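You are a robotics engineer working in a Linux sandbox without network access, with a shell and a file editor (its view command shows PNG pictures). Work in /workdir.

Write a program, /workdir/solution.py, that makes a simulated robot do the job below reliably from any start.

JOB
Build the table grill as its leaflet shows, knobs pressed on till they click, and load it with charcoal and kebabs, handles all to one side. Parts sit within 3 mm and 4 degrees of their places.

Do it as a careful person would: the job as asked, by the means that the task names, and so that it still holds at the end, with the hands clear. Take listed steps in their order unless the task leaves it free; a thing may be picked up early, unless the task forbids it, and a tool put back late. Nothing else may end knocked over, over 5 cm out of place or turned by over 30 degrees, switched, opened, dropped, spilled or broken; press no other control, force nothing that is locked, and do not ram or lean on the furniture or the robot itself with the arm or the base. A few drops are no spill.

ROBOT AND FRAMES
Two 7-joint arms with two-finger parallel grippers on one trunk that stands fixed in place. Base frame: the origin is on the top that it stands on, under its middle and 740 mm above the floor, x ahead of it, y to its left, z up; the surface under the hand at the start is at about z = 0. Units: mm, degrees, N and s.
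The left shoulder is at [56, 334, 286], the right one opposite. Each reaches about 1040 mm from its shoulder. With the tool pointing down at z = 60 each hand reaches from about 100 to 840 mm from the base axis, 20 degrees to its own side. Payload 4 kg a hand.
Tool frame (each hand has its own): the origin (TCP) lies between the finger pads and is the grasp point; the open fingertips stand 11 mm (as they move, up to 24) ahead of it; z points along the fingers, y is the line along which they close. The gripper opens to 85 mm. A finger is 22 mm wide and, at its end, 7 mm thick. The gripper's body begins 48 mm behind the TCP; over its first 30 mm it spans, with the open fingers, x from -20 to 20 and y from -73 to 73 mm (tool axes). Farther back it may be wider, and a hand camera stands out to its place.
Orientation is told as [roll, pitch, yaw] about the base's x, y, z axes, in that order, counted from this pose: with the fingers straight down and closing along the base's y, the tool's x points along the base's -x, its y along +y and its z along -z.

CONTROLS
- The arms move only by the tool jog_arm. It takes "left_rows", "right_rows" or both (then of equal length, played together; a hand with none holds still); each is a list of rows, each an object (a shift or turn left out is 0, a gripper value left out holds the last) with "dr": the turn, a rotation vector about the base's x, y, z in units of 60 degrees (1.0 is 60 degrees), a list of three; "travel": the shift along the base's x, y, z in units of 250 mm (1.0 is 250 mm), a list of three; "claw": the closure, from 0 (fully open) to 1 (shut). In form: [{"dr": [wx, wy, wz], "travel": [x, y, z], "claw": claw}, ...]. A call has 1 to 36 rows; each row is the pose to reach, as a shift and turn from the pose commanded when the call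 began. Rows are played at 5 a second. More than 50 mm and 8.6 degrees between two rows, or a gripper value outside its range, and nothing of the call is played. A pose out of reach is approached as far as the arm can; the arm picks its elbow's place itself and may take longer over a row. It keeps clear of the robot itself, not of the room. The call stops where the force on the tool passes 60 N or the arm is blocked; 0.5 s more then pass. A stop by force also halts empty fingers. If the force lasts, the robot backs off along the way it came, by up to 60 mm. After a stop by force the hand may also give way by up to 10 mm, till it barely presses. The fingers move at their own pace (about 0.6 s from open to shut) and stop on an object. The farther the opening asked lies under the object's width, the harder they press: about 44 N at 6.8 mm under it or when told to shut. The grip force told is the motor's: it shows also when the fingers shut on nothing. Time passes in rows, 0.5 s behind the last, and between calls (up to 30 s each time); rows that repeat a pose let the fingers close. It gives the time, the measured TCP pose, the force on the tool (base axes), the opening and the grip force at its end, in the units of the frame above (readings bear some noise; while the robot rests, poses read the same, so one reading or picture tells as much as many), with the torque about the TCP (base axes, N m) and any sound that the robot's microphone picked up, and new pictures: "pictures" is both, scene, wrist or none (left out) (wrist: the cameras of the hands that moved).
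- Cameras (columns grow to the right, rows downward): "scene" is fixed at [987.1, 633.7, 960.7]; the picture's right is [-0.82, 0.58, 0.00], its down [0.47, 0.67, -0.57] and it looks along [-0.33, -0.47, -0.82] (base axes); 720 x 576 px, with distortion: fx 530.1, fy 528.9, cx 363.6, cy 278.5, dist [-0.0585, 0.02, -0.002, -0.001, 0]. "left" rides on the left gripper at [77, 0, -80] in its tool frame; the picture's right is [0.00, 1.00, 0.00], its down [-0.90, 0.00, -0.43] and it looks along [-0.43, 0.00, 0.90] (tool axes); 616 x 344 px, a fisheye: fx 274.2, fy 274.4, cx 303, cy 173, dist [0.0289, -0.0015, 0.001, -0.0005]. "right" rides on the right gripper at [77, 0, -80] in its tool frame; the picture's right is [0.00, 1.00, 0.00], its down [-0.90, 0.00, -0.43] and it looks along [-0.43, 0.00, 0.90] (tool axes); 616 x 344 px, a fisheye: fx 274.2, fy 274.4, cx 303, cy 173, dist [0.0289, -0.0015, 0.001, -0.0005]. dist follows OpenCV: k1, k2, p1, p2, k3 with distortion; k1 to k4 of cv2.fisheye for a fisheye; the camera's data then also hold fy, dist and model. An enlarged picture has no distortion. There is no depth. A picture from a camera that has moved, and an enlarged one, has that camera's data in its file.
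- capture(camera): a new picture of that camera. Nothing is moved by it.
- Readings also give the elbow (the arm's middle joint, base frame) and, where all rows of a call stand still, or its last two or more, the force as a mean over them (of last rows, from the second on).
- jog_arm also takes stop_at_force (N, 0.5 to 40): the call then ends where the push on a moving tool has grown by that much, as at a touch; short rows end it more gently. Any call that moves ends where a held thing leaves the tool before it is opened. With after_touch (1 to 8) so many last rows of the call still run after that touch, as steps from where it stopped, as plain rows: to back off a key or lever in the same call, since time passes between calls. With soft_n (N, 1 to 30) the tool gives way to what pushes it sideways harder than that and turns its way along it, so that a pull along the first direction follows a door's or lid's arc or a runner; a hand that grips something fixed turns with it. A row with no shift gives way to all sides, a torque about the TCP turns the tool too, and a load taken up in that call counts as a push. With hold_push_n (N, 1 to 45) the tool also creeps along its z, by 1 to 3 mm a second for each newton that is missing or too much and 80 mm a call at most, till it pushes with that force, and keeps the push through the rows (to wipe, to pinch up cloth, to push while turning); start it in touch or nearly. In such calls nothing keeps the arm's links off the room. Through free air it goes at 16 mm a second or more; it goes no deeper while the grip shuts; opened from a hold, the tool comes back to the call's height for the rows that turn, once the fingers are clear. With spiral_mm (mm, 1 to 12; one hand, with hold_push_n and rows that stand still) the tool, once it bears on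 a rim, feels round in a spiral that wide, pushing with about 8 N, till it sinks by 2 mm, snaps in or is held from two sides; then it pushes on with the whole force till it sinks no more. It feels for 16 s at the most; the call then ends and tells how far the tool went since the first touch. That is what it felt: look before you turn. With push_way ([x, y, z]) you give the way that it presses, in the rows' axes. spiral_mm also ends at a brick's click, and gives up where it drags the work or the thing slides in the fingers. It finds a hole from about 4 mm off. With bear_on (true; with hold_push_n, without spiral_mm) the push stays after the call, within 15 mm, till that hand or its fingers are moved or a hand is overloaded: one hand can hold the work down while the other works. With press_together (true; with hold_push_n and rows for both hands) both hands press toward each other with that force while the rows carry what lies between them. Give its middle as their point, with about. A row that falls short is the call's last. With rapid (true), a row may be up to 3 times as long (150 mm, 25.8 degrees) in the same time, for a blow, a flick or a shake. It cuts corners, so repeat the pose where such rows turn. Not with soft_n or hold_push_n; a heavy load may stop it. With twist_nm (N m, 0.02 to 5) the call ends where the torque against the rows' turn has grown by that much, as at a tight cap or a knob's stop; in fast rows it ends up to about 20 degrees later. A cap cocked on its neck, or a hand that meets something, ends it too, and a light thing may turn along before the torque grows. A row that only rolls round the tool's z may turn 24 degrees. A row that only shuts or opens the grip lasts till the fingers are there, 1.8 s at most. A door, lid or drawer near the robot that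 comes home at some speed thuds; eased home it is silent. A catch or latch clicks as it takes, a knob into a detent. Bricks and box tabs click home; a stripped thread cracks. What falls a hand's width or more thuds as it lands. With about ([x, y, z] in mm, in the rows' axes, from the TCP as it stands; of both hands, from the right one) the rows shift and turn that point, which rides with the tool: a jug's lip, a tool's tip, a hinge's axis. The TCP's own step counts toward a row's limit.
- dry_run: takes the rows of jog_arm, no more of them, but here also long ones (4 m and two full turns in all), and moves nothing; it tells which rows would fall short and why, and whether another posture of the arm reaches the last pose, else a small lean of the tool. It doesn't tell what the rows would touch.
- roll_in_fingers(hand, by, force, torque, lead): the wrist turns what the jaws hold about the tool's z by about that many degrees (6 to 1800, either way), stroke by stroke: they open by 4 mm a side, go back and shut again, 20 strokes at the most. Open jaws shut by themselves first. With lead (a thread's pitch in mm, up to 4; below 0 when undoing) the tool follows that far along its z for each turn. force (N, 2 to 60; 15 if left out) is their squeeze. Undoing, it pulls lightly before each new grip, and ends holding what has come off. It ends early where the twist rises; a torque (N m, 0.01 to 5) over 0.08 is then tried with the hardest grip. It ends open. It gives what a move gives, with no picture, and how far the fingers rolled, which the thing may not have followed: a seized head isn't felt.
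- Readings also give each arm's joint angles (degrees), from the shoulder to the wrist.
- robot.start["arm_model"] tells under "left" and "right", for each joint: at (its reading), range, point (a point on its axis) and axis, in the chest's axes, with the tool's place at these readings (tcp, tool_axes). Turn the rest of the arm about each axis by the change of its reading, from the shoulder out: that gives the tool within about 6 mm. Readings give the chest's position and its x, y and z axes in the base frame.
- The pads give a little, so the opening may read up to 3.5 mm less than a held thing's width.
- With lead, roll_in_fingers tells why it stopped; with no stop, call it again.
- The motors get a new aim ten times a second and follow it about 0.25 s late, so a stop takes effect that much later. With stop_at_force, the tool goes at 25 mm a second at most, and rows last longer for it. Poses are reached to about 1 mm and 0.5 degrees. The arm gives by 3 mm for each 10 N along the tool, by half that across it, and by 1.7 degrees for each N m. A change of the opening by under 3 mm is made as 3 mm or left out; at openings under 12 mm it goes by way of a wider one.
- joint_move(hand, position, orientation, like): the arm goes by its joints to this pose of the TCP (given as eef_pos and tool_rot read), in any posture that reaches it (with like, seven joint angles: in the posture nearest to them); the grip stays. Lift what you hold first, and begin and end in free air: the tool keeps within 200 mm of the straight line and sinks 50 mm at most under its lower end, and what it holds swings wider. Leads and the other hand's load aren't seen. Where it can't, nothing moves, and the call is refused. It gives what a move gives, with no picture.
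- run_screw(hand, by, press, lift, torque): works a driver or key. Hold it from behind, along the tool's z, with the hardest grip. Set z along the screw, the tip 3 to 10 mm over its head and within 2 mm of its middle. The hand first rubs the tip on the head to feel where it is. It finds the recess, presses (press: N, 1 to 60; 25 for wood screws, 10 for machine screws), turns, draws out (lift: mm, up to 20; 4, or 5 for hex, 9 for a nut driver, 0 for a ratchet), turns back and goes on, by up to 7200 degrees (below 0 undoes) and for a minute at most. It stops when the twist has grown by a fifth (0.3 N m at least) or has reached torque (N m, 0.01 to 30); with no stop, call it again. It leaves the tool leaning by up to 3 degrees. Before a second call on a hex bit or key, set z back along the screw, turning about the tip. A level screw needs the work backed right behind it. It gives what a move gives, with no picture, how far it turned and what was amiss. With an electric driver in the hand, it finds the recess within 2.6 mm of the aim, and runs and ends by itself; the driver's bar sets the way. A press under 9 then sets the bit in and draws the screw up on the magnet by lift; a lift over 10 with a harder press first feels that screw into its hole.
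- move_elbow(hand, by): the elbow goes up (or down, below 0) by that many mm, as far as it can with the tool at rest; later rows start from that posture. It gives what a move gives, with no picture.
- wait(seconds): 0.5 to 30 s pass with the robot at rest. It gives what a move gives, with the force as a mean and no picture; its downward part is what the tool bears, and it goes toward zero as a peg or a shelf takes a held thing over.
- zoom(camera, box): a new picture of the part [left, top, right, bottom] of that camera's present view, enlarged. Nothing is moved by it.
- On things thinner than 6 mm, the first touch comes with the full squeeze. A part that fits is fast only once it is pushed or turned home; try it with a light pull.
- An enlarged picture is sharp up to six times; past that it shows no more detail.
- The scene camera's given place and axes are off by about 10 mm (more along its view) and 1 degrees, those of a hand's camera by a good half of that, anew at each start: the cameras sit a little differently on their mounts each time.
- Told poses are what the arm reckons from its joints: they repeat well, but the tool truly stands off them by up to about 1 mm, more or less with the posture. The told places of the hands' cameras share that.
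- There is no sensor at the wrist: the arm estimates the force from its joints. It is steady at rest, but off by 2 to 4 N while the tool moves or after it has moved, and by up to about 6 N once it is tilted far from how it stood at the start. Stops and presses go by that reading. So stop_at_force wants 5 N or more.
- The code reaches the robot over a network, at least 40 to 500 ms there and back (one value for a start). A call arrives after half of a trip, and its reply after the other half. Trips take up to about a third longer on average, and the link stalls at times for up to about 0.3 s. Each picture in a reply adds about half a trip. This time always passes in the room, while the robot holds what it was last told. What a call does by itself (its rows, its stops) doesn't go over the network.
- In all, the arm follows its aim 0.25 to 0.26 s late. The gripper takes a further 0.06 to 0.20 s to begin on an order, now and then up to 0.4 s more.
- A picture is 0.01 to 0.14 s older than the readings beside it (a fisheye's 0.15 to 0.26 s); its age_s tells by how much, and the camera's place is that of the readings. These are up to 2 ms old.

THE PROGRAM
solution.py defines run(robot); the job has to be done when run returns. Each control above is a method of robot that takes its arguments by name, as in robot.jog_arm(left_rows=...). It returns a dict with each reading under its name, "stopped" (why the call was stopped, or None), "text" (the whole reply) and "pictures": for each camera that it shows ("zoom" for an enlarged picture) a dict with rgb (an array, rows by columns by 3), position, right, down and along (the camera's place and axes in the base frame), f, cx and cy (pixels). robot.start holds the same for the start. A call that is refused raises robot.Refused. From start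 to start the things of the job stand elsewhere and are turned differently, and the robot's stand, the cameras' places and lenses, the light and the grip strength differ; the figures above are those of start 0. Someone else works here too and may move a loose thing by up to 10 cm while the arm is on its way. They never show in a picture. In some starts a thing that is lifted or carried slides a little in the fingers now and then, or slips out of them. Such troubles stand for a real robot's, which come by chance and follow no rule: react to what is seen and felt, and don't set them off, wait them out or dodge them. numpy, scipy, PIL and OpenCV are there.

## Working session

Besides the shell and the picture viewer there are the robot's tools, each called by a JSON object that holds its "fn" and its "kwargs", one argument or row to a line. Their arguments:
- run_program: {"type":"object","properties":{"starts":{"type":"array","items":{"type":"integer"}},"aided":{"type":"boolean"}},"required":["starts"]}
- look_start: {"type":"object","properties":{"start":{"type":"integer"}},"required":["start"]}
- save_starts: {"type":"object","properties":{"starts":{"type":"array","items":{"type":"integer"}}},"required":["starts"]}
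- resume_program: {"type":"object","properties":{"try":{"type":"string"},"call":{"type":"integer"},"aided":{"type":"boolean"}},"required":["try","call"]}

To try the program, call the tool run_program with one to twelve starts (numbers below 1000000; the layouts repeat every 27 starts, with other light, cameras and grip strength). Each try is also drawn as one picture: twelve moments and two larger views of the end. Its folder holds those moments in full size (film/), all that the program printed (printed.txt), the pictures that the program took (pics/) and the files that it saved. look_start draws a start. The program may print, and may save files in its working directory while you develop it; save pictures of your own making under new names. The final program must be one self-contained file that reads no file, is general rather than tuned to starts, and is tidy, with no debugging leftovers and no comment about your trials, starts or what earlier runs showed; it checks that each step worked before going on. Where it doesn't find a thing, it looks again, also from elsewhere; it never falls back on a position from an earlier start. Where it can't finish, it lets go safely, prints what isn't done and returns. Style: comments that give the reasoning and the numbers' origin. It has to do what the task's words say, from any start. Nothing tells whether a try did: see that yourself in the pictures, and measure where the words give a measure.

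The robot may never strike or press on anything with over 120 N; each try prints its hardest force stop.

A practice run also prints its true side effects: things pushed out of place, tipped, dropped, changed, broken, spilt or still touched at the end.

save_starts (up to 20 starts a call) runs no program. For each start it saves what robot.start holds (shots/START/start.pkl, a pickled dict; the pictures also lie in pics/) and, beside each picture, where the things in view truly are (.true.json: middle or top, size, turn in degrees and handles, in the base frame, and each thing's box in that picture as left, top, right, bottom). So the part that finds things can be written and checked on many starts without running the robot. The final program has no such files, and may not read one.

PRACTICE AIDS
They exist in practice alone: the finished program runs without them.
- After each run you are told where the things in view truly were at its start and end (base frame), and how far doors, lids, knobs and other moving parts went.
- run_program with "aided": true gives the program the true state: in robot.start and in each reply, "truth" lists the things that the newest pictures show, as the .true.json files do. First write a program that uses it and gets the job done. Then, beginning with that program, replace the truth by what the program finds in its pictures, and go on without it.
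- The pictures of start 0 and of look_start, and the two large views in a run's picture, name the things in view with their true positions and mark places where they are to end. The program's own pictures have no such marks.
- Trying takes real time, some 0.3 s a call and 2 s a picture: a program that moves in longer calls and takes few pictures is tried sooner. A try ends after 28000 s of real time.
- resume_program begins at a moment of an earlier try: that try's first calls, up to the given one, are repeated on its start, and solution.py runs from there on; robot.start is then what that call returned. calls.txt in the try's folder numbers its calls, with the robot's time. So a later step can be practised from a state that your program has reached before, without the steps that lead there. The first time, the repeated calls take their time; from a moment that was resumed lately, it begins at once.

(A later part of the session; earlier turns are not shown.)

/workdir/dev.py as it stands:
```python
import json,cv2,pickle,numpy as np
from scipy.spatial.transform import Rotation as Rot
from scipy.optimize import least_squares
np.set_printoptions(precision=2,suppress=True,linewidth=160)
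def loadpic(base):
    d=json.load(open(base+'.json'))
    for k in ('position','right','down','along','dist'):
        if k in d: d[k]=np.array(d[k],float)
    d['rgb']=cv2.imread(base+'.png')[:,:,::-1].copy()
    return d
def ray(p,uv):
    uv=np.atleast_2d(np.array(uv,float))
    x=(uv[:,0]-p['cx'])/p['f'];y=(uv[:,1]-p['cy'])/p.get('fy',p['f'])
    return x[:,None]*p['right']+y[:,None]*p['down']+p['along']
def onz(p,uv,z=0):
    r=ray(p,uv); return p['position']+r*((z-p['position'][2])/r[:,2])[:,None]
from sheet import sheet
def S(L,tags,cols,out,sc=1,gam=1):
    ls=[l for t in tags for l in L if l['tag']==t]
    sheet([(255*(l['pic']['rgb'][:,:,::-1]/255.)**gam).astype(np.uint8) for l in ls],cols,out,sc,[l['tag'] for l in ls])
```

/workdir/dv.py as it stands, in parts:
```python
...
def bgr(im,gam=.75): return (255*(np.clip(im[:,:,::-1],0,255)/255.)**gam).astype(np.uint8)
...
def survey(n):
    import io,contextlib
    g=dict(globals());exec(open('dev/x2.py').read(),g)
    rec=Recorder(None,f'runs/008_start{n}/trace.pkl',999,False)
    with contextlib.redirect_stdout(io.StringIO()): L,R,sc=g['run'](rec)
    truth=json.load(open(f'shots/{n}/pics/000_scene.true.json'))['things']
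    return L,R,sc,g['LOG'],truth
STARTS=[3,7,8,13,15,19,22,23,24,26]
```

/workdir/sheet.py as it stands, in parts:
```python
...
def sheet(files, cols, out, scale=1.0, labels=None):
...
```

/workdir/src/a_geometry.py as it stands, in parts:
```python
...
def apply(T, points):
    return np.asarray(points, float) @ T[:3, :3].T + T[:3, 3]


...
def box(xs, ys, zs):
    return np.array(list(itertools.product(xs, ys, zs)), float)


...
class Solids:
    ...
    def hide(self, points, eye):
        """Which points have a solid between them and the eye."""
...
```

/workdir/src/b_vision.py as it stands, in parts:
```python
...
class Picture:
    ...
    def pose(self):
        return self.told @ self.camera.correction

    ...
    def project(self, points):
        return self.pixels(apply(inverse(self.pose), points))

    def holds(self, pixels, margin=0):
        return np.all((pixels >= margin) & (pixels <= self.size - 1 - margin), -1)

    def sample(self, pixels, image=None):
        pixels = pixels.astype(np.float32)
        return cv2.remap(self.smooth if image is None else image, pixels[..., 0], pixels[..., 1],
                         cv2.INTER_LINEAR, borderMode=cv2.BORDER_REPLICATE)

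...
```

```bash
cd /workdir && cat src/c_models.py src/d_hand.py src/e_calibrate.py
```

```text
# ----------------------------------------------------------------------------
# The parts, as measured in enlarged pictures. A part's frame has its origin
# under its middle, x along its length and z up.
# ----------------------------------------------------------------------------
def four_ways(*solids):
    return [s * [sx, sy, 1] for s in solids for sx in (-1, 1) for sy in (-1, 1)]


def rim(half_length, half_width, thick, zs):
    long = box((-half_length, half_length), (half_width - thick, half_width), zs)
    short = box((half_length - thick, half_length), (-half_width, half_width), zs)
    return [long, long * [1, -1, 1], short, short * [-1, 1, 1]]


def rounded_box(xs, ys, zs, bevel):
    spans = np.array([xs, ys, zs], float)
    return np.vstack([box(*(spans + np.outer(np.arange(3) != k, [bevel, -bevel]))) for k in range(3)])


def prism(outline, axis, ends):
    """An outline in the plane across an axis, drawn out along that axis."""
    return np.vstack([np.insert(np.array(outline, float), axis, e, 1) for e in ends])


PLATE_TOP, POST_TOP, PIN_TOP = 17.5, 109.0, 120.0
PIN_X, PIN_Y = 125.0, 65.0  # the walls' middle planes cross at the pins
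WALL_HEIGHT, NOTCH_DEPTH, NOTCHES = 90.0, 12.0, (-75.0, -25.0, 25.0, 75.0)


def frame_shape():
    parts = [box((119, 132), (59, 72), (PLATE_TOP, POST_TOP)),
             lathe([(3, POST_TOP), (3, PIN_TOP - 1), (2, PIN_TOP)], (PIN_X, PIN_Y), 20)]
    for side in (-1, 1):
        # A slot is 4.3 mm wide, with a mouth of 8.5 mm, between cheeks 8 mm long.
        cheek = np.array([(6, PLATE_TOP), (2.15, PLATE_TOP), (2.15, POST_TOP - 2),
                          (4.25, POST_TOP), (6, POST_TOP)]) * [side, 1]
        parts += [prism(cheek + [PIN_Y, 0], 0, (111, 119)), prism(cheek + [PIN_X, 0], 1, (51, 59))]
    rails = [box((-80.5, 80.5), (50.4, 53.4), (PLATE_TOP, 21)),
             box((114.2, 117.2), (-30.3, 30.3), (PLATE_TOP, 21))]
    plate = box((-137, 137), (-77, 77), (16, PLATE_TOP))
    return Shape([plate, *rails, *(r * [-1, -1, 1] for r in rails), *four_ways(*parts)])


def off_corners(points, _):
    """The corners of pan and grate are round, unlike the boxes that stand for them."""
    return (np.abs(points[:, 0]) < 105) | (np.abs(points[:, 1]) < 41)


def wall_shape(length, notches):
    """A plate 3 mm thick; a notch is 16 mm wide at its top and 6 mm at its foot."""
    half, low = length / 2, WALL_HEIGHT - NOTCH_DEPTH if notches else WALL_HEIGHT
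    outlines = [[(-half, 0), (half, 0), (half, low), (-half, low)]]
    if notches:
        lefts = [(-half, -half)] + [(n + 3, n + 8) for n in notches]
        rights = [(n - 3, n - 8) for n in notches] + [(half, half)]
        outlines += [[(a, low), (b, WALL_HEIGHT), (d, WALL_HEIGHT), (c, low)]
                     for (a, b), (c, d) in zip(lefts, rights)]
    return Shape([prism(o, 1, (-1.5, 1.5)) for o in outlines], 1.5,
                 lambda p, t: (np.abs(t[:, 1]) > 0.5) | (np.round(p @ [1, 0, 1] / 1.5) % 2 == 0))


def kebab_shape():
    """The handle is at +x; the meat is centred on the origin, the skewer 12 mm up."""
    profile = [(4, -49.5), (9.8, -44), (12.2, -37.5), (12.2, 37.5), (9.8, 44), (4, 49.5)]
    shape = Shape([rounded_box((79, 126.5), (-7, 7), (6, 18), 1.2),
                   box((-87.5, 79), (-1.5, 1.5), (11.2, 12.8)),
                   lathe(profile)[:, [2, 0, 1]] + [0, 0, 12]], 3.0)
    shape.creased[:] = False  # all is rounded or thin, so only outlines show
    return shape


HEXAGON = [(16.5 * np.cos(a), 14.3 + 16.5 * np.sin(a)) for a in np.radians(range(0, 360, 60))]
SHAPES = {
    "frame": frame_shape(),
    "pan": Shape(rim(112, 48, 1.6, (0, 20)) + [box((-112, 112), (-48, 48), (0, 1.6))], keep=off_corners),
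    "grate": Shape(rim(112, 48, 3, (6, 26)) + [box((-112, 112), (-48, 48), (6, 10.5))], keep=off_corners),
    "long wall": wall_shape(235, NOTCHES),
    "short wall": wall_shape(116, ()),
    "knob": Shape([lathe([(12.5, 0), (12.5, 16.15), (10.65, 18)], sides=32)]),
    "briquette": Shape([prism(HEXAGON, 0, (-27, 27))], 2.0),
    "kebab": kebab_shape(),
}

# ----------------------------------------------------------------------------
# The gripper, in the tool's frame.
# ----------------------------------------------------------------------------
DOWN = np.diag([-1.0, 1.0, -1.0, 1.0])  # the tool at roll, pitch and yaw 0
FULL_GAP, PAD_THICK, PAD_HALF = 85.0, 6.6, 11.0
# The hand camera as drawn: at [77, 0, -80], leaning 25.5 degrees toward the fingers.
MOUNT = pose(77, 0, -80) @ turn(y=-25.5) @ turn(z=90)


def tips_ahead(gap):
    """How far the fingertips stand ahead of the TCP; they swing out as they close."""
    return np.interp(gap, (0, 17, 34, 47, 59, 72, 85), (24.2, 24.2, 23.5, 21.9, 19.6, 16.1, 11.4))


def pads(gap):
    tip, r = tips_ahead(gap), 4.9
    arc = [(PAD_HALF - r + r * np.cos(a), tip - r + r * np.sin(a)) for a in np.radians(range(0, 91, 15))]
    outline = [(s * x, z) for x, z in arc + [(PAD_HALF, tip - 37.2)] for s in (-1, 1)]
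    return [prism(outline, 1, (s * gap / 2, s * (gap / 2 + PAD_THICK))) for s in (-1, 1)]


@functools.lru_cache(maxsize=None)
def gripper(gap):
    """The gripper's envelope at a whole number of mm of opening, from side views of it."""
    tip, half = tips_ahead(gap), gap / 2
    knuckle_y = np.interp(gap, (0, 25, 58, 85), (61, 64, 69, 73))
    knuckle_z = np.interp(gap, (0, 25, 58, 85), (-61, -68, -76, -85))
    finger = [box((-8, 8), (half + PAD_THICK, half + 12), (tip - 38, tip - 6)),
              prism([(half + 2, tip - 37), (half + 18, tip - 37), (half + 31, tip - 46),
                     (knuckle_y, knuckle_z), (knuckle_y - 5, knuckle_z - 8), (42, -90), (8, -80)], 0, (-19.5, 19.5))]
    body = [box((-19, 19), (-42, 42), (-100, -48)), lathe([(40, -150), (40, -98)], sides=8),
            box((-55, -33), (-17, 17), (-119, -81)), box((35, 80), (-47, 47), (-165, -135))]
    return Shape(pads(gap) + finger + [f * [1, -1, 1] for f in finger] + body, 6.0)


# The hand camera's own housing can touch things, but never stands in its view.
CAMERA_HOUSING = Shape([box((62, 98), (-15, 15), (-115, -76))], 6.0)


# ----------------------------------------------------------------------------
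# An arm with its gripper.
# ----------------------------------------------------------------------------
def lean_and_yaw(T):
    """Split a tool's orientation into a turn about the vertical and a lean after it."""
    axis = np.cross(-UP, T[:3, 2])
    lean = unit(axis) * np.degrees(np.arctan2(np.linalg.norm(axis), -T[2, 2]))
    return lean, yaw_of(turn(*-lean) @ T @ DOWN)


def tool_at(point, yaw, lean=(0, 0, 0)):
    return shifted(turn(*lean) @ pose(yaw=yaw) @ DOWN, point)


def raised(T, by):
    return shifted(T, by * UP)


ROW_SHIFT, ROW_TURN = 47.0, 8.2  # a little under what one row may do


def straight(start, end, step=ROW_SHIFT):
    """Poses along a straight line, with the shortest turn."""
    shift, spin = end[:3, 3] - start[:3, 3], rotation_vector(end @ inverse(start))
    count = int(1 + max(np.linalg.norm(shift) / step, np.linalg.norm(spin) / ROW_TURN))
    return [from_axes(turn(*spin * k)[:3, :3] @ start[:3, :3], start[:3, 3] + shift * k)
            for k in np.linspace(0, 1, count + 1)[1:]]


class Hand:
    UPPER_ARM, FOREARM, WRIST_TO_TCP = 420.8, 314.3, 309.5  # from the arm model's joints
    SPAN = 718.0  # shoulder to wrist; the elbow is then still 25 degrees from straight
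    BEND = 108.0  # the wrist's joint ends at 117
    LINK_RADIUS = 52.0

    def __init__(self, robot, side):
        self.robot, self.side, self.camera = robot, side, Camera(robot, side)
        model, chest = robot.start["arm_model"][side], np.array(robot.start["chest position"])
        self.shoulder = chest + [*model["point"][0][:2], model["point"][1][2]]
        self.roll_sense = -np.sign(np.dot(model["axis"][6], np.array(model["tool_axes"])[:, 2]))
        self.bias = np.zeros(3)
        self.read(robot.start)
        self.refine(self.camera.lens)
        self.aim = self.pose  # the commanded pose, from which rows count

    def read(self, reply):
        def value(name):
            return np.array(reply[f"{self.side}_{name}"], float)

        axes = Rotation.from_euler("xyz", value("tool_rot"), degrees=True).as_matrix()
        self.pose = from_axes(axes, value("eef_pos") + self.bias) @ DOWN
        self.gap, self.force, self.elbow = float(value("finger_gap")), value("force"), value("elbow")
        self.roll = 180 + self.roll_sense * value("joint angles")[6]

    def refine(self, picture):
        """The camera's told place has finer digits than the tool's, so it refines that."""
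        exact = picture.told @ inverse(MOUNT)
        self.bias += exact[:3, 3] - self.pose[:3, 3]
        self.pose = exact

    # --- posture ---
    def wrist(self, T):
        return T[:3, 3] - self.WRIST_TO_TCP * T[:3, 2]

    def span(self, T):
        return np.linalg.norm(self.wrist(T) - self.shoulder)

    def bearing(self, point):
        return np.degrees(np.arctan2(*(point - self.shoulder)[1::-1]))

    def posture(self, T):
        """The elbow, the wrist's bend and its roll for a tool pose, with the elbow up.

        The roll runs from 0 to 360; the last joint's stops lie at its ends, where
        the hand's camera faces the shoulder."""
        wrist, span = self.wrist(T), self.span(T)
        line = unit(wrist - self.shoulder)
        along = min((self.UPPER_ARM ** 2 - self.FOREARM ** 2 + span ** 2) / (2 * span), self.UPPER_ARM)
        elbow = self.shoulder + along * line + np.sqrt(self.UPPER_ARM ** 2 - along ** 2) * unit(UP - line[2] * line)
        back = unit(elbow - wrist) @ T[:3, :3]
        return elbow, np.degrees(np.arccos(-back[2])), np.degrees(np.arctan2(back[1], back[0])) % 360

    def strain(self, T):
        """0 for an easy pose, 1 at the edge of the arm's range, more beyond it."""
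        _, bend, roll = self.posture(T)
        return max(0.0, 1 + (self.span(T) - self.SPAN) / 50, 1 + (bend - self.BEND) / 15,
                   1 + (abs(roll - 180) - 158) / 35)

    def links(self, T, elbow=None):
        """The axes of upper arm, forearm and wrist."""
        elbow = self.posture(T)[0] if elbow is None else elbow
        joints = [self.shoulder, elbow, self.wrist(T), apply(T, (0, 0, -190))]
        return list(zip(joints, joints[1:]))

    def solids(self):
        """What the arm now hides from a camera."""
        ball = self.LINK_RADIUS * lathe([(0.5, -1), (1.1, 0), (0.5, 1)], sides=8)
        links = Solids.of(np.r_[a + ball, b + ball] for a, b in self.links(self.pose, self.elbow))
        return links + gripper(round(self.gap)).at(self.pose)

    def sweep(self, start, end):
        """Poses from start to end, turning the way round that keeps the last joint off
        its stops, and drawn in toward the shoulder where the arm would be too short."""
        (lean_a, yaw_a), (lean_b, yaw_b) = lean_and_yaw(start), lean_and_yaw(end)
        roll_a, roll_b = self.posture(start)[2], self.posture(end)[2]
        if abs(roll_a - 180) > 160:  # this near the stops, only the joint tells which it is at
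            roll_a = self.roll + wrap(roll_a - self.roll)
        about = roll_b - roll_a + self.bearing(self.wrist(end)) - self.bearing(self.wrist(start))
        yaw_b = yaw_a + about + wrap(yaw_b - yaw_a - about)
        count = int(1 + max(1.15 * apart(start, end)[0] / ROW_SHIFT,
                            np.hypot(yaw_b - yaw_a, np.linalg.norm(lean_b - lean_a)) / ROW_TURN))
        a, b = np.r_[start[:3, 3], yaw_a, lean_a], np.r_[end[:3, 3], yaw_b, lean_b]
        return [self.drawn_in(tool_at(v[:3], v[3], v[4:])) for v in np.linspace(a, b, count + 1)[1:]]

    def drawn_in(self, T):
        out = self.wrist(T) - self.shoulder
        excess = np.linalg.norm(out[:2]) - np.sqrt(max((self.SPAN + 4) ** 2 - out[2] ** 2, 0))
        return shifted(T, -max(excess, 0) * unit(out * [1, 1, 0]))

    # --- motion ---
    def play(self, poses, gap=None, **options):
        """Go through the poses, with the fingers set to a gap. False if a call was stopped."""
        path = [self.aim]
        for T in poses:
            path += straight(path[-1], T)
        self.heard = ""
        for first in range(1, len(path), 36):
            part = path[first:first + 36]
            rows = [{"travel": ((T[:3, 3] - self.aim[:3, 3]) / 250).tolist(),
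                     "dr": (rotation_vector(T @ inverse(self.aim)) / 60).tolist()} for T in part]
            if gap is not None:
                for row in rows:
                    row["claw"] = float(np.clip(1 - gap / FULL_GAP, 0, 1))
            reply = self.robot.jog_arm(**{self.side + "_rows": rows}, **options)
            self.read(reply)
            self.heard += str(reply.get("heard", ""))
            self.stopped = reply["stopped"] or ("out of reach" in reply["text"] and "out of reach")
            if self.stopped:
                self.aim = self.pose  # a stop leaves the command where the tool is
                return False
            self.aim = part[-1]
        return True

    def travel(self, poses, gap=None):
        """Go through free air. The tool lands within about 0.5 mm of the command, so a
        part of what is left over is taken for a drift of the command's reckoning."""
        done = self.play([*poses, poses[-1]], gap)
        distance, angle = apart(self.pose, self.aim)
        share = 1.0 if distance > 2.5 or angle > 1.5 else 0.3
        self.aim = self.aim @ twist(share * difference(self.aim, self.pose))
        return done

    def set_gap(self, gap):
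        self.play([self.aim] * 2, gap)


# ----------------------------------------------------------------------------
# Calibration. The cameras sit up to about 10 mm and 1 degree off their told
# places, and the walls have only 1 mm of play in their slots.
# ----------------------------------------------------------------------------
OPEN_PADS = Shape(pads(FULL_GAP), 1.5)


def seen_by(picture, shape, place, screens=Solids(), camera_error=lambda x: np.eye(4)):
    """The sight of a shape whose pose in the room is place(x)."""
    view = inverse(picture.pose)
    return Sight(picture, shape, lambda x: inverse(camera_error(x)) @ view @ place(x),
                 (picture.robot + screens).at(view))


def calibrate_hand(camera, of_pads, of_frame, frame):
    """Correct a hand camera's mount, and return the frame's pose as this hand sees it.

    The open pads tie the camera to the tool; the frame, which must come out the same
    from all sides, fixes its angles."""
    def pad_sight(error):
        view = inverse(MOUNT @ camera.correction)
        return Sight(of_pads, OPEN_PADS, lambda x: inverse(error(x)) @ view)

    camera.correction = np.eye(4)
    unknowns = Unknowns()
    mount = unknowns.add(5, 0.3)
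    camera.correction = mount(Fit([pad_sight(mount)], unknowns.sigma, 4000, 90).x)
    for spread in (1.0, 0.2):
        unknowns = Unknowns()
        mount = unknowns.add(1.5 * spread, 0.7 * spread)
        move = unknowns.add((7 * spread, 7 * spread, 0.5), (0, 0, 3 * spread))
        sights = [pad_sight(mount)]
        for picture in of_frame:
            # The arm's own reckoning is off by a few tenths, differently in each posture.
            slack = unknowns.add(0.3, 0.05)
            sights.append(seen_by(picture, SHAPES["frame"], lambda x, T=frame: T @ move(x),
                                  camera_error=lambda x, s=slack: mount(x) @ s(x)))
        fit = Fit(sights, unknowns.sigma, 3000)
        camera.correction, frame = camera.correction @ mount(fit.x), frame @ move(fit.x)
    return frame, fit


def calibrate_scene(camera, pictures, frame):
    """Correct the scene camera on the frame, in the whole view and then enlarged."""
    camera.correction = np.eye(4)
    for picture, spread in zip(pictures, (1.0, 0.15)):
        unknowns = Unknowns()
        # Turning about the frame, not the camera, keeps the frame still in the picture.
        error = unknowns.add(25 * spread, 0.8)
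        fit = Fit([seen_by(picture, SHAPES["frame"], lambda x: frame @ error(x))], unknowns.sigma, 4000)
        camera.correction = inverse(picture.told) @ frame @ inverse(error(fit.x)) @ inverse(frame) @ picture.pose
    return fit
```

```bash
cd /workdir && cat dv.py dev/trace.py dev/x2.py dev/x1.py; ls dev runs
```

```text
from dev import *
import glob,time,os,sys
def src(which='abcdefghijklmnop',g=None):
    for p in sorted(glob.glob('src/*.py')):
        if p[4] in which: exec(compile(open(p).read(),p,'exec'),globals())
src()
def run(robot): pass
exec(open('dev/trace.py').read())
def bgr(im,gam=.75): return (255*(np.clip(im[:,:,::-1],0,255)/255.)**gam).astype(np.uint8)
def draw(sights,k=1,gam=.7):
    out={}
    for s in sights:
        if id(s.picture) not in out:
            out[id(s.picture)]=cv2.resize(bgr(s.picture.smooth,gam),None,fx=k,fy=k,interpolation=cv2.INTER_CUBIC)
        im=out[id(s.picture)]
        for p,h in zip(s.pixels,getattr(s,'hits',np.ones(len(s.pixels)))):
            cv2.circle(im,tuple(np.round(((p+.5)*k-.5)*16).astype(int)),16,(0,255,0) if h else (0,0,255),-1,cv2.LINE_AA,4)
    return list(out.values())
def survey(n):
    import io,contextlib
    g=dict(globals());exec(open('dev/x2.py').read(),g)
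    rec=Recorder(None,f'runs/008_start{n}/trace.pkl',999,False)
    with contextlib.redirect_stdout(io.StringIO()): L,R,sc=g['run'](rec)
    truth=json.load(open(f'shots/{n}/pics/000_scene.true.json'))['things']
    return L,R,sc,g['LOG'],truth
STARTS=[3,7,8,13,15,19,22,23,24,26]
# ---- development only: records every call; can replay an earlier record first ----
import pickle as _pk, time as _tm, os as _os
np.set_printoptions(precision=2,suppress=True,linewidth=170)
def _pack(r):
    r=dict(r)
    if 'pictures' in r: r['pictures']={k:{**p,'rgb':cv2.imencode('.png',np.ascontiguousarray(p['rgb']),[cv2.IMWRITE_PNG_COMPRESSION,1])[1]} for k,p in r['pictures'].items()}
    return r
def _unpack(r):
    r=dict(r)
    if 'pictures' in r: r['pictures']={k:{**p,'rgb':cv2.imdecode(p['rgb'],1)} for k,p in r['pictures'].items()}
    return r
def _records(f):
    out=[]
    with open(f,'rb') as h:
        while True:
            try: out.append(_pk.load(h))
            except Exception: return out
class EndOfRecord(BaseException): pass
class Recorder:
    def __init__(s,robot,old=None,upto=0,write=True):
        s.robot=robot;s.n=0;s.old=_records(old)[:upto+1] if old else []
        s.Refused=robot.Refused if robot else type('Refused',(Exception,),{})
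        s.f=open('trace.pkl','wb') if write else None
        s.start=_unpack(s.old[0][2]) if s.old else robot.start
        s.last=s.start;s._put('start',{},s.start)
    def _put(s,name,kw,r):
        if s.f: _pk.dump((name,kw,_pack(r)),s.f);s.f.flush()
    def __getattr__(s,name):
        def call(**kw):
            s.n+=1
            if s.n<len(s.old):
                if s.old[s.n][0]!=name: raise EndOfRecord(f'call {s.n}: {name} but recorded {s.old[s.n][0]}')
                kw,r=s.old[s.n][1],_unpack(s.old[s.n][2])
            elif s.robot is None: raise EndOfRecord(f'call {s.n}: {name} {str(kw)[:200]}')
            else: r=getattr(s.robot,name)(**kw)
            s._put(name,kw,r);s.last=r
            return r
        return call
REPLAY=None
_run=run
def run(robot):
    global REC
    REC=Recorder(robot,*(REPLAY or ()))
    t=_tm.time()
    try: _run(REC)
    finally: print('real %.0f s, cpu %.0f s, %d calls'%(_tm.time()-t,_tm.process_time(),REC.n))
def view_pose(hand,target,roll,distance):
    target=np.array(target,float);out=unit((target-hand.shoulder)*[1,1,0])
    for lean in range(0,46,5):
        T=tool_at(target,hand.bearing(target)+roll,np.cross(out,UP)*lean)@pose(z=-distance)
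        if hand.span(T)<hand.SPAN-20 and hand.posture(T)[1]<hand.BEND-5: break
    return T
LOG=[]
def run(robot):
    L,R=Hand(robot,'left'),Hand(robot,'right');sc=Camera(robot,'scene')
    f=[t for t in robot.start['truth'] if 'frame' in t['name']][0]
    F=pose(*f['centre'][:2],0,f['yaw'])
    def go(h,T):
        ok=h.travel(h.sweep(h.aim,T));print(h.side,ok,h.stopped,T[:3,3],'err',difference(T,h.pose),'roll %.0f/%.0f'%(h.roll,h.posture(T)[2]),'strain %.2f'%h.strain(T),h.elbow-h.posture(T)[0])
    def pic(tag,h,pts=None):
        if h:
            p=h.camera.take(h.pose@MOUNT,pts);h.refine(p)
        else: p=sc.take(sc.lens.told,pts)
        p.robot=L.solids()+R.solids();LOG.append((tag,p));return p
    park={L:tool_at((330,450,330),90),R:tool_at((390,-290,350),-90)}
    go(R,park[R])
    for h,spots,rolls in ((L,[(730,120),(700,400),(460,400)],(60,145,230,315)),(R,[(720,-30),(720,-220),(500,-200)],(300,215,130,45))):
        for k,roll in enumerate(rolls):
            go(h,view_pose(h,(*F[:2,3],40),roll,240))
            if k==0: pic('pads',h,apply(h.pose,np.vstack(pads(85))))
            pic('survey',h);pic('frame',h,apply(F,SHAPES['frame'].corners))
        for k,s in enumerate(spots):
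            go(h,view_pose(h,(*s,20),(270,180,90)[k] if h is L else (90,180,270)[k],260));pic('survey',h)
        go(h,park[h])
    pic('scene',None);pic('scenez',None,apply(F,SHAPES['frame'].corners));pic('scenet',None,box((330,850),(-400,550),(0,60)))
    return L,R,sc
import pickle,time,re
np.set_printoptions(precision=2,suppress=True,linewidth=160)
def grasp(x,y,yaw,lean,low,top,width):
    R=pose(yaw=yaw)@DOWN@turn(y=lean);a=np.radians(abs(lean));tip=tips_ahead(width)
    z=low+(tip-4.9)*np.cos(a)+6.1*np.sin(a)+4.9
    along=(z-(low+top)/2)/np.cos(a)
    return shifted(R,np.array([x,y,(low+top)/2])-along*R[:3,2])
def run(robot):
    L,R=Hand(robot,'left'),Hand(robot,'right');log=[]
    L.mount=MOUNT@twist([0.99,-3.55,3.0,0.1,0.45,-0.19]);R.mount=MOUNT@twist([-3.3,0.3,-8.8,-0.56,-0.66,-0.18])
    sc=Picture(robot.start['pictures']['scene'],told_camera(robot.start['pictures']['scene']))
    def keep(tag,p,h,**k):
        q=__import__('copy').copy(p);q.smooth=None;log.append(dict(tag=tag,pic=q,pose=h.pose.copy(),gap=h.gap,**k));return p
    def scene(tag,h,pts,**k):
        d=robot.zoom(camera='scene',box=zoom_box(sc,sc.camera,pts,8))['pictures']['zoom']
        return keep(tag,Picture(d,told_camera(d)),h,**k)
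    def say(tag,h,T=None):
        extra=[l for l in h.heard.split('\n') if not re.match(r'(left|right)_|t:|chest|(left|right) joints',l)]
        print(tag,h.side,'pos',h.pose[:3,3],'' if T is None else 'err %s %s'%(h.pose[:3,3]-T[:3,3],rotation_vector(h.pose@inverse(T))),'F',h.force,'gap',h.gap,'roll %.0f/%.0f'%(h.roll,h.posture(h.pose)[3]),'elb',h.elbow-h.posture(h.pose)[0],h.stopped,extra,'%.0f'%(time.time()-t0))
    def go(h,T,z=235,gap=None):
        a=h.pose.copy();a[2,3]=max(z,a[2,3]);b=T.copy();b[2,3]=max(z,b[2,3])
        h.play(h.line(h.pose,a)+h.sweep(a,b,h.roll)+h.line(b,T)+[T],gap);say('go',h,T)
    def fit(h,kind,T,tag,s=(3,3,0,0,0,2)):
        p=keep(tag,h.zoom(apply(T,SHAPES[kind].corners)),h,kind=kind,T=T)
        scr=Shape(pads(h.gap)).at(inverse(h.mount))
        f=Fit([Sight(p,SHAPES[kind],lambda x:inverse(p.camera)@T@twist(x),scr)],s)
        print('fit',kind,f.x,'sup %.2f'%f.support);return T@twist(f.x)
    t0=time.time()
    go(R,tool_at((400,-300,380),-60))
    z=sc.camera[:3,1];y=sc.camera[:3,0];x=np.cross(y,z)
    P=from_axes(np.c_[x,y,z],(650,330,300))
    go(L,P,300)
    C=box((-110,110),(-80,80),(-170,30))
    for g in (85,58,25,3):
        L.set_gap(g);say('gap',L);scene('prof%d'%g,L,apply(L.pose,C))
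    for r in (90,180):
        go(L,P@turn(z=r),300,85);scene('profr%d'%r,L,apply(L.pose,C))
    go(L,tool_at((330,450,330),60),330)
    F=[pose(524,100,0,94)]
    def do(h,kind,T,G,seat,width,opening,up=60,press=10,tag=None,lift=235,s=(3,3,0,0,0,2)):
        tag=tag or kind
        print('=====',tag)
        go(h,shifted(T@G,(0,0,up)),gap=opening)
        T=fit(h,kind,T,tag+' pre',s)
        A=T@G
        h.play(h.line(h.pose,shifted(A,(0,0,25)))+h.line(shifted(A,(0,0,25)),A,12)+[A]);say('down',h,A)
        h.set_gap(0);say('grip',h,A)
        G=inverse(T)@h.pose
        corners=SHAPES[kind].corners
        keep(tag+' grip',h.zoom(apply(T,corners)),h,kind=kind,G=G)
        over={'knob':22,'long wall':102,'short wall':102,'briquette':90,'kebab':35}.get(kind,30)
        go(h,shifted(F[0]@seat@G,(0,0,over)),lift)
        keep(tag+' held',h.zoom(apply(h.pose@inverse(G),corners)),h,kind=kind,G=G)
        scene(tag+' scene',h,np.r_[apply(h.pose@inverse(G),corners),apply(F[0],SHAPES['frame'].corners)],kind=kind,G=G)
        B=F[0]@seat@G
        h.move(shifted(B,(0,0,over)));say('align',h,shifted(B,(0,0,over)))
        if kind=='knob':
            h.move(shifted(B,(0,0,-12)),step=3,stop_at_force=35)
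        else: h.move(shifted(B,(0,0,-4)),step=10,stop_at_force=press)
        say('set',h,B)
        scene(tag+' set',h,np.r_[apply(h.pose@inverse(G),corners),apply(F[0],SHAPES['frame'].corners)],kind=kind,G=G)
        h.set_gap(width+5 if kind=='briquette' else width+12);say('open',h)
        h.move(shifted(h.pose,(0,0,70)));say('up',h)
        keep(tag+' after',h.zoom(apply(F[0]@seat,corners)),h,kind=kind,T=F[0]@seat)
        pickle.dump([{k:(v.__dict__ if k=='pic' else v) for k,v in l.items()} for l in log],open('log.pkl','wb'))
    def frame(h,yaw):
        go(h,tool_at((500,80,290),yaw),290)
        F[0]=fit(h,'frame',F[0],'frame');print(F[0][:3,3],yaw_of(F[0]))
    def park(h):
        go(h,tool_at((330,450,330),60) if h is L else tool_at((400,-300,380),-60),330)
    frame(R,-30)
    do(R,'pan',pose(761,-270,0,88),grasp(0,47.2,180,0,6,20,1.6),pose(z=17.5),1.6,22)
    park(R);frame(L,20)
    do(L,'grate',pose(460,417,0,78),grasp(0,-46.5,0,0,12,26,3),pose(z=31.5),3,22)
    park(L);frame(R,-30)
    do(R,'long wall',pose(507,-192,10,106),grasp(0,0,180,0,68,90,3),pose(0,65,17.5),3,22,tag='lw1')
    do(R,'long wall',pose(547,-181,10,106),grasp(0,0,180,0,68,90,3),pose(0,-65,17.5),3,22,tag='lw2')
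    do(R,'short wall',pose(588,-170,10,106),grasp(0,0,180,20,68,90,3),pose(125,0,17.5,90),3,22,tag='sw1')
    do(R,'short wall',pose(628,-158,10,106),grasp(0,0,180,0,68,90,3),pose(-125,0,17.5,90),3,22,tag='sw2')
    park(R);frame(L,20)
    do(L,'knob',pose(694,148,0,94),grasp(0,0,0,0,3,18,25),pose(125,-65,109),25,42,tag='k1',s=(4,4,0,0,0,0))
    do(L,'knob',pose(746,258,0,180),grasp(0,0,0,15,3,18,25),pose(125,65,109,86),25,42,tag='k2',s=(4,4,0,0,0,0))
    do(L,'briquette',pose(662,40,0,10),grasp(0,0,90,0,11,28,54),pose(0,0,42,-90),54,72,tag='b1')
    do(L,'kebab',pose(699,337,4,-4)@pose(-19.5),grasp(100,0,180,20,3,18,14),pose(75,0,95.5+1-12,-90),14,32,tag='keb1')
    park(L)
    scene('end',L,apply(F[0],SHAPES['frame'].corners))
    pickle.dump([{k:(v.__dict__ if k=='pic' else v) for k,v in l.items()} for l in log],open('log.pkl','wb'))
dev:
trace.py
x1.py
x2.py

runs:
003_start0
004_start23
005_start0
006_start0
007_start0
008_start13
008_start15
008_start19
008_start22
008_start23
008_start24
008_start26
008_start3
008_start7
008_start8
```

View /workdir/start0/pics/000_scene.png

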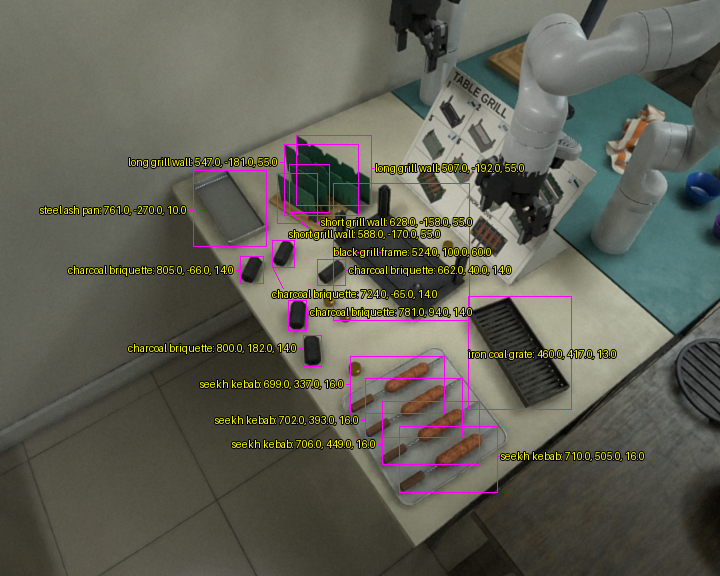

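```bash
cd /workdir && cat dev.py sheet.py; python -c "
import json
print(json.dumps(json.load(open('shots/3/pics/000_scene.true.json')))[:2500])"; ls runs/008_start3 runs/008_start3/pics | head -70
```

```text
import json,cv2,pickle,numpy as np
from scipy.spatial.transform import Rotation as Rot
from scipy.optimize import least_squares
np.set_printoptions(precision=2,suppress=True,linewidth=160)
def loadpic(base):
    d=json.load(open(base+'.json'))
    for k in ('position','right','down','along','dist'):
        if k in d: d[k]=np.array(d[k],float)
    d['rgb']=cv2.imread(base+'.png')[:,:,::-1].copy()
    return d
def ray(p,uv):
    uv=np.atleast_2d(np.array(uv,float))
    x=(uv[:,0]-p['cx'])/p['f'];y=(uv[:,1]-p['cy'])/p.get('fy',p['f'])
    return x[:,None]*p['right']+y[:,None]*p['down']+p['along']
def onz(p,uv,z=0):
    r=ray(p,uv); return p['position']+r*((z-p['position'][2])/r[:,2])[:,None]
from sheet import sheet
def S(L,tags,cols,out,sc=1,gam=1):
    ls=[l for t in tags for l in L if l['tag']==t]
    sheet([(255*(l['pic']['rgb'][:,:,::-1]/255.)**gam).astype(np.uint8) for l in ls],cols,out,sc,[l['tag'] for l in ls])
import sys, cv2, numpy as np
def sheet(files, cols, out, scale=1.0, labels=None):
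    ims=[cv2.imread(f) if isinstance(f,str) else f for f in files]
    ims=[cv2.resize(i,None,fx=scale,fy=scale,interpolation=cv2.INTER_AREA if scale<1 else cv2.INTER_CUBIC) for i in ims]
    h=max(i.shape[0] for i in ims); w=max(i.shape[1] for i in ims)
    rows=(len(ims)+cols-1)//cols
    S=np.zeros((rows*h,cols*w,3),np.uint8)
    for k,i in enumerate(ims):
        S[k//cols*h:k//cols*h+i.shape[0],k%cols*w:k%cols*w+i.shape[1]]=i
        if labels: cv2.putText(S,str(labels[k]),(k%cols*w+4,k//cols*h+18),0,0.6,(0,255,255),2)
    cv2.imwrite(out,S)
{"time_s": 0.0, "things": [{"name": "black grill frame", "centre": [496.0, 108.0, 60.0], "size": [274.0, 154.0, 120.0], "yaw": -91.0, "tilt": 0, "foot_top_z": [0.0, 120.0], "box": [332, 191, 469, 341]}, {"name": "steel ash pan", "centre": [777.0, -235.0, 10.0], "size": [224.0, 96.0, 20.0], "yaw": 89.0, "tilt": 0, "foot_top_z": [0.0, 20.0], "box": [181, 187, 242, 255]}, {"name": "iron coal grate", "centre": [371.0, 387.0, 13.0], "size": [224.0, 96.0, 26.0], "yaw": 168.0, "tilt": 0, "foot_top_z": [0.0, 26.0], "box": [461, 331, 622, 403]}, {"name": "long grill wall", "centre": [547.0, -205.0, 55.0], "size": [235.0, 3.0, 90.0], "yaw": 97.0, "tilt": 0, "foot_top_z": [10.0, 100.0], "box": [292, 146, 340, 223]}, {"name": "short grill wall", "centre": [630.0, -195.0, 55.0], "size": [116.0, 3.0, 90.0], "yaw": 97.0, "tilt": 0, "foot_top_z": [10.0, 100.0], "box": [266, 166, 292, 227]}, {"name": "long grill wall", "centre": [505.0, -210.0, 55.0], "size": [235.0, 3.0, 90.0], "yaw": 97.0, "tilt": 0, "foot_top_z": [10.0, 100.0], "box": [309, 142, 359, 224]}, {"name": "short grill wall", "centre": [588.0, -200.0, 55.0], "size": [116.0, 3.0, 90.0], "yaw": 97.0, "tilt": 0, "foot_top_z": [10.0, 100.0], "box": [285, 161, 311, 222]}, {"name": "charcoal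 briquette", "centre": [762.0, -71.0, 14.0], "size": [33.0, 54.0, 29.0], "yaw": -19.0, "tilt": 0, "foot_top_z": [0.0, 29.0], "box": [221, 245, 241, 272]}, {"name": "charcoal briquette", "centre": [693.0, 59.0, 14.0], "size": [33.0, 54.0, 29.0], "yaw": 36.0, "tilt": 0, "foot_top_z": [0.0, 29.0], "box": [266, 277, 301, 303]}, {"name": "charcoal briquette", "centre": [774.0, 39.0, 14.0], "size": [33.0, 54.0, 29.0], "yaw": 117.0, "tilt": 0, "foot_top_z": [0.0, 29.0], "box": [219, 279, 254, 309]}, {"name": "charcoal briquette", "centre": [717.0, 223.0, 14.0], "size": [33.0, 54.0, 29.0], "yaw": 116.0, "tilt": 0, "foot_top_z": [0.0, 29.0], "box": [276, 338, 314, 373]}, {"name": "charcoal briquette", "centre": [786.0, 122.0, 14.0], "size": [33.0, 54.0, 29.0], "yaw": -76.0, "tilt": 0, "foot_top_z": [0.0, 29.0], "box": [221, 310, 258, 340]}, {"name": "seekh kebab", "centre": [697.0, 319.0, 16.0], "size": [24.0, 214.0, 24.0], "yaw": 99.0, "tilt": 0, "foot_top_z": [4.0, 28.0], "box": [256, 366, 388, 429]}, {"name": "seekh kebab", "centre": [689.0, 374.0, 16.0], "size": [24.0, 214.0, 24.0], "yaw": 99.0, "tilt": 0, "foot_top_z": [4.0, 28.0], "box": [272, 390, 407, 458]}, {"name": "seekh kebab", "centre": [680.0, 429.0, 16.0], "size": [24.0, 21
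runs/008_start3:
calls.txt
film
film.png
pics
printed.txt
solution.py
trace.pkl

runs/008_start3/pics:
000_left.json
000_left.png
000_right.json
000_right.png
000_scene.json
000_scene.png
004_zoom.json
004_zoom.png
005_left.json
005_left.png
006_zoom.json
006_zoom.png
008_left.json
008_left.png
009_zoom.json
009_zoom.png
012_left.json
012_left.png
013_zoom.json
013_zoom.png
015_left.json
015_left.png
016_zoom.json
016_zoom.png
019_left.json
019_left.png
021_left.json
021_left.png
024_left.json
024_left.png
028_zoom.json
028_zoom.png
029_right.json
029_right.png
030_zoom.json
030_zoom.png
032_right.json
032_right.png
033_zoom.json
033_zoom.png
036_right.json
036_right.png
037_zoom.json
037_zoom.png
039_right.json
039_right.png
040_zoom.json
040_zoom.png
043_right.json
043_right.png
045_right.json
045_right.png
048_right.json
048_right.png
050_scene.json
050_scene.png
051_zoom.json
051_zoom.png
052_zoom.json
052_zoom.png
```

```bash
cd /workdir && cat > t16.py <<'E'
from dv import *
n=int(sys.argv[1])
L,R,sc,LOG,truth=survey(n)
ims=[bgr(p.smooth,1) for t,p in LOG if t=='survey']
ims.append(cv2.resize(bgr([p for t,p in LOG if t=='scenet'][0].smooth,1),(616,344)))
sheet(ims,3,'view/a.png',0.85)
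for t,p in LOG:
    if t in('scenet','frame'): print(t,p.size,p.focal)
E
python t16.py 23
```

```text
frame [616 616] [494.6 494.6]
frame [616 616] [431.5 431.5]
frame [616 616] [535.4 535.4]
frame [616 616] [449.4 449.4]
frame [616 616] [544.9 544.9]
frame [616 616] [473.7 473.7]
frame [616 616] [568.4 568.4]
frame [616 616] [485.7 485.7]
scenet [720 579] [706.8 706.8]
```

View /workdir/view/a.png

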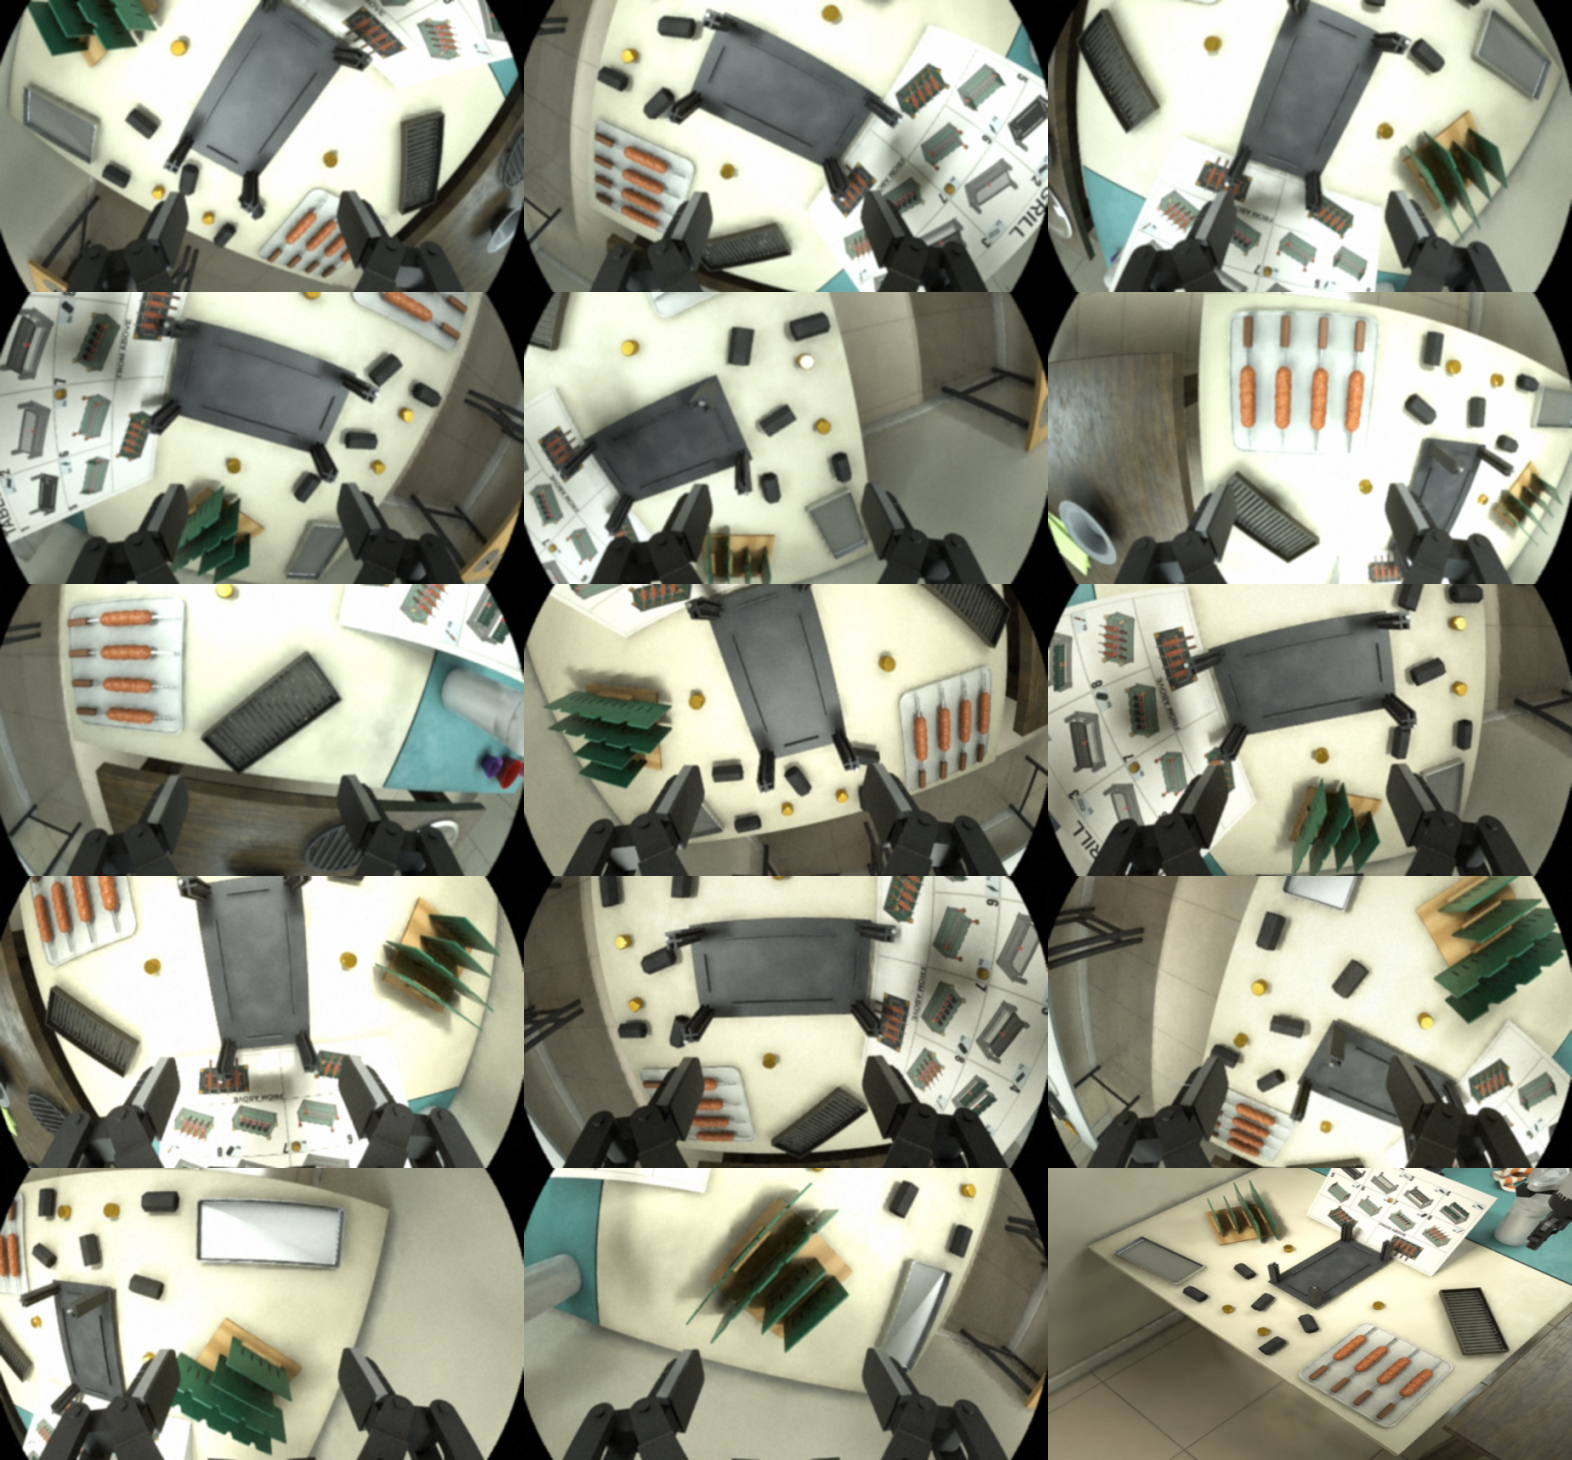

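```bash
cd /workdir && cat >> dv.py <<'E'
def kind_of(name):
    for k,w in (('frame','frame'),('pan','pan'),('grate','grate'),('long wall','long'),('short wall','short'),('briquette','briq'),('kebab','kebab')):
        if w in name: return k
def true_pose(t):
    k=kind_of(t['name']);x,y,_=t['centre'];z=t['foot_top_z'][0]
    if k=='kebab': return k,pose(x,y,z,t['yaw']-90)@pose(-19.5)
    if k=='briquette': return k,pose(x,y,z,t['yaw']+90)
    return k,pose(x,y,z,t['yaw'])
def calibrated(n):
    L,R,sc,LOG,truth=survey(n)
    c=pickle.load(open('calib.pkl','rb'))[n]
    L.camera.correction,R.camera.correction,sc.correction=c[:3]
    return L,R,sc,LOG,[true_pose(t) for t in truth if kind_of(t['name'])]
E
cat > t17.py <<'E'
from dv import *
pts={'frame':box((-60,60),(-30,30),(17,)),'pan':box((-60,60),(-20,20),(2,)),'grate':box((-60,60),(-20,20),(10,)),'long wall':box((-50,0,50),(0,),(60,)),'briquette':box((-10,10),(0,),(15,)),'kebab':box((-20,20),(0,),(12,)),'handle':box((95,110),(0,),(12,))}
acc={k:[] for k in pts};W=[]
grid=box(np.arange(300,850,20),np.arange(-400,550,20),(0,))
for n in STARTS:
    L,R,sc,LOG,T=calibrated(n)
    for tag,p in LOG:
        if tag not in('survey','scenet'): continue
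        def vis(P):
            px=p.project(P);ok=p.holds(px,3)&~p.robot.hide(P,p.pose[:3,3])
            return p.sample(px[ok][None])[0] if ok.any() else np.zeros((0,3))
        c=vis(grid);b=c.mean(1);w=np.median(c[b>=np.median(b)],0);W.append(w)
        for k,P in T:
            for kk in ([k,'handle'] if k=='kebab' else [k]):
                if kk in pts: acc[kk]+=list(vis(apply(P,pts[kk]))/w)
print('white',np.percentile(W,[1,10,50,90,99],axis=0))
for k,v in acc.items():
    v=np.array(v);m=v.mean(1);q=[2,10,50,90,98]
    print(k,len(v),'mean',np.percentile(m,q),'r-g',np.percentile((v[:,0]-v[:,1])/(m+.1),q),'g-b',np.percentile((v[:,1]-v[:,2])/(m+.1),q))
E
python t17.py
```

```text
white [[180.88 171.74 144.81]
 [195.21 188.4  157.11]
 [217.31 211.44 186.73]
 [248.41 248.78 223.02]
 [254.52 254.47 249.58]]
frame 501 mean [0.32 0.36 0.43 0.52 0.59] r-g [-0.05 -0.04 -0.03 -0.02 -0.  ] g-b [-0.13 -0.12 -0.1  -0.07 -0.02]
pan 346 mean [0.44 0.48 0.6  0.82 1.  ] r-g [-0.04 -0.04 -0.03 -0.02 -0.  ] g-b [-0.1  -0.09 -0.04 -0.02  0.02]
grate 396 mean [0.24 0.29 0.4  0.49 0.61] r-g [-0.04 -0.03 -0.01 -0.    0.01] g-b [-0.06 -0.05 -0.02  0.01  0.07]
long wall 609 mean [0.11 0.16 0.27 0.46 0.59] r-g [-0.59 -0.53 -0.3  -0.15 -0.08] g-b [0.06 0.09 0.16 0.21 0.24]
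briquette 1104 mean [0.19 0.23 0.28 0.32 0.35] r-g [-0.04 -0.04 -0.02 -0.01  0.01] g-b [-0.08 -0.08 -0.06 -0.03  0.03]
kebab 671 mean [0.36 0.41 0.52 0.65 0.7 ] r-g [0.35 0.38 0.45 0.5  0.52] g-b [0.13 0.16 0.21 0.24 0.29]
handle 623 mean [0.11 0.27 0.39 0.48 0.56] r-g [0.13 0.22 0.27 0.3  0.31] g-b [0.07 0.11 0.16 0.19 0.21]
```

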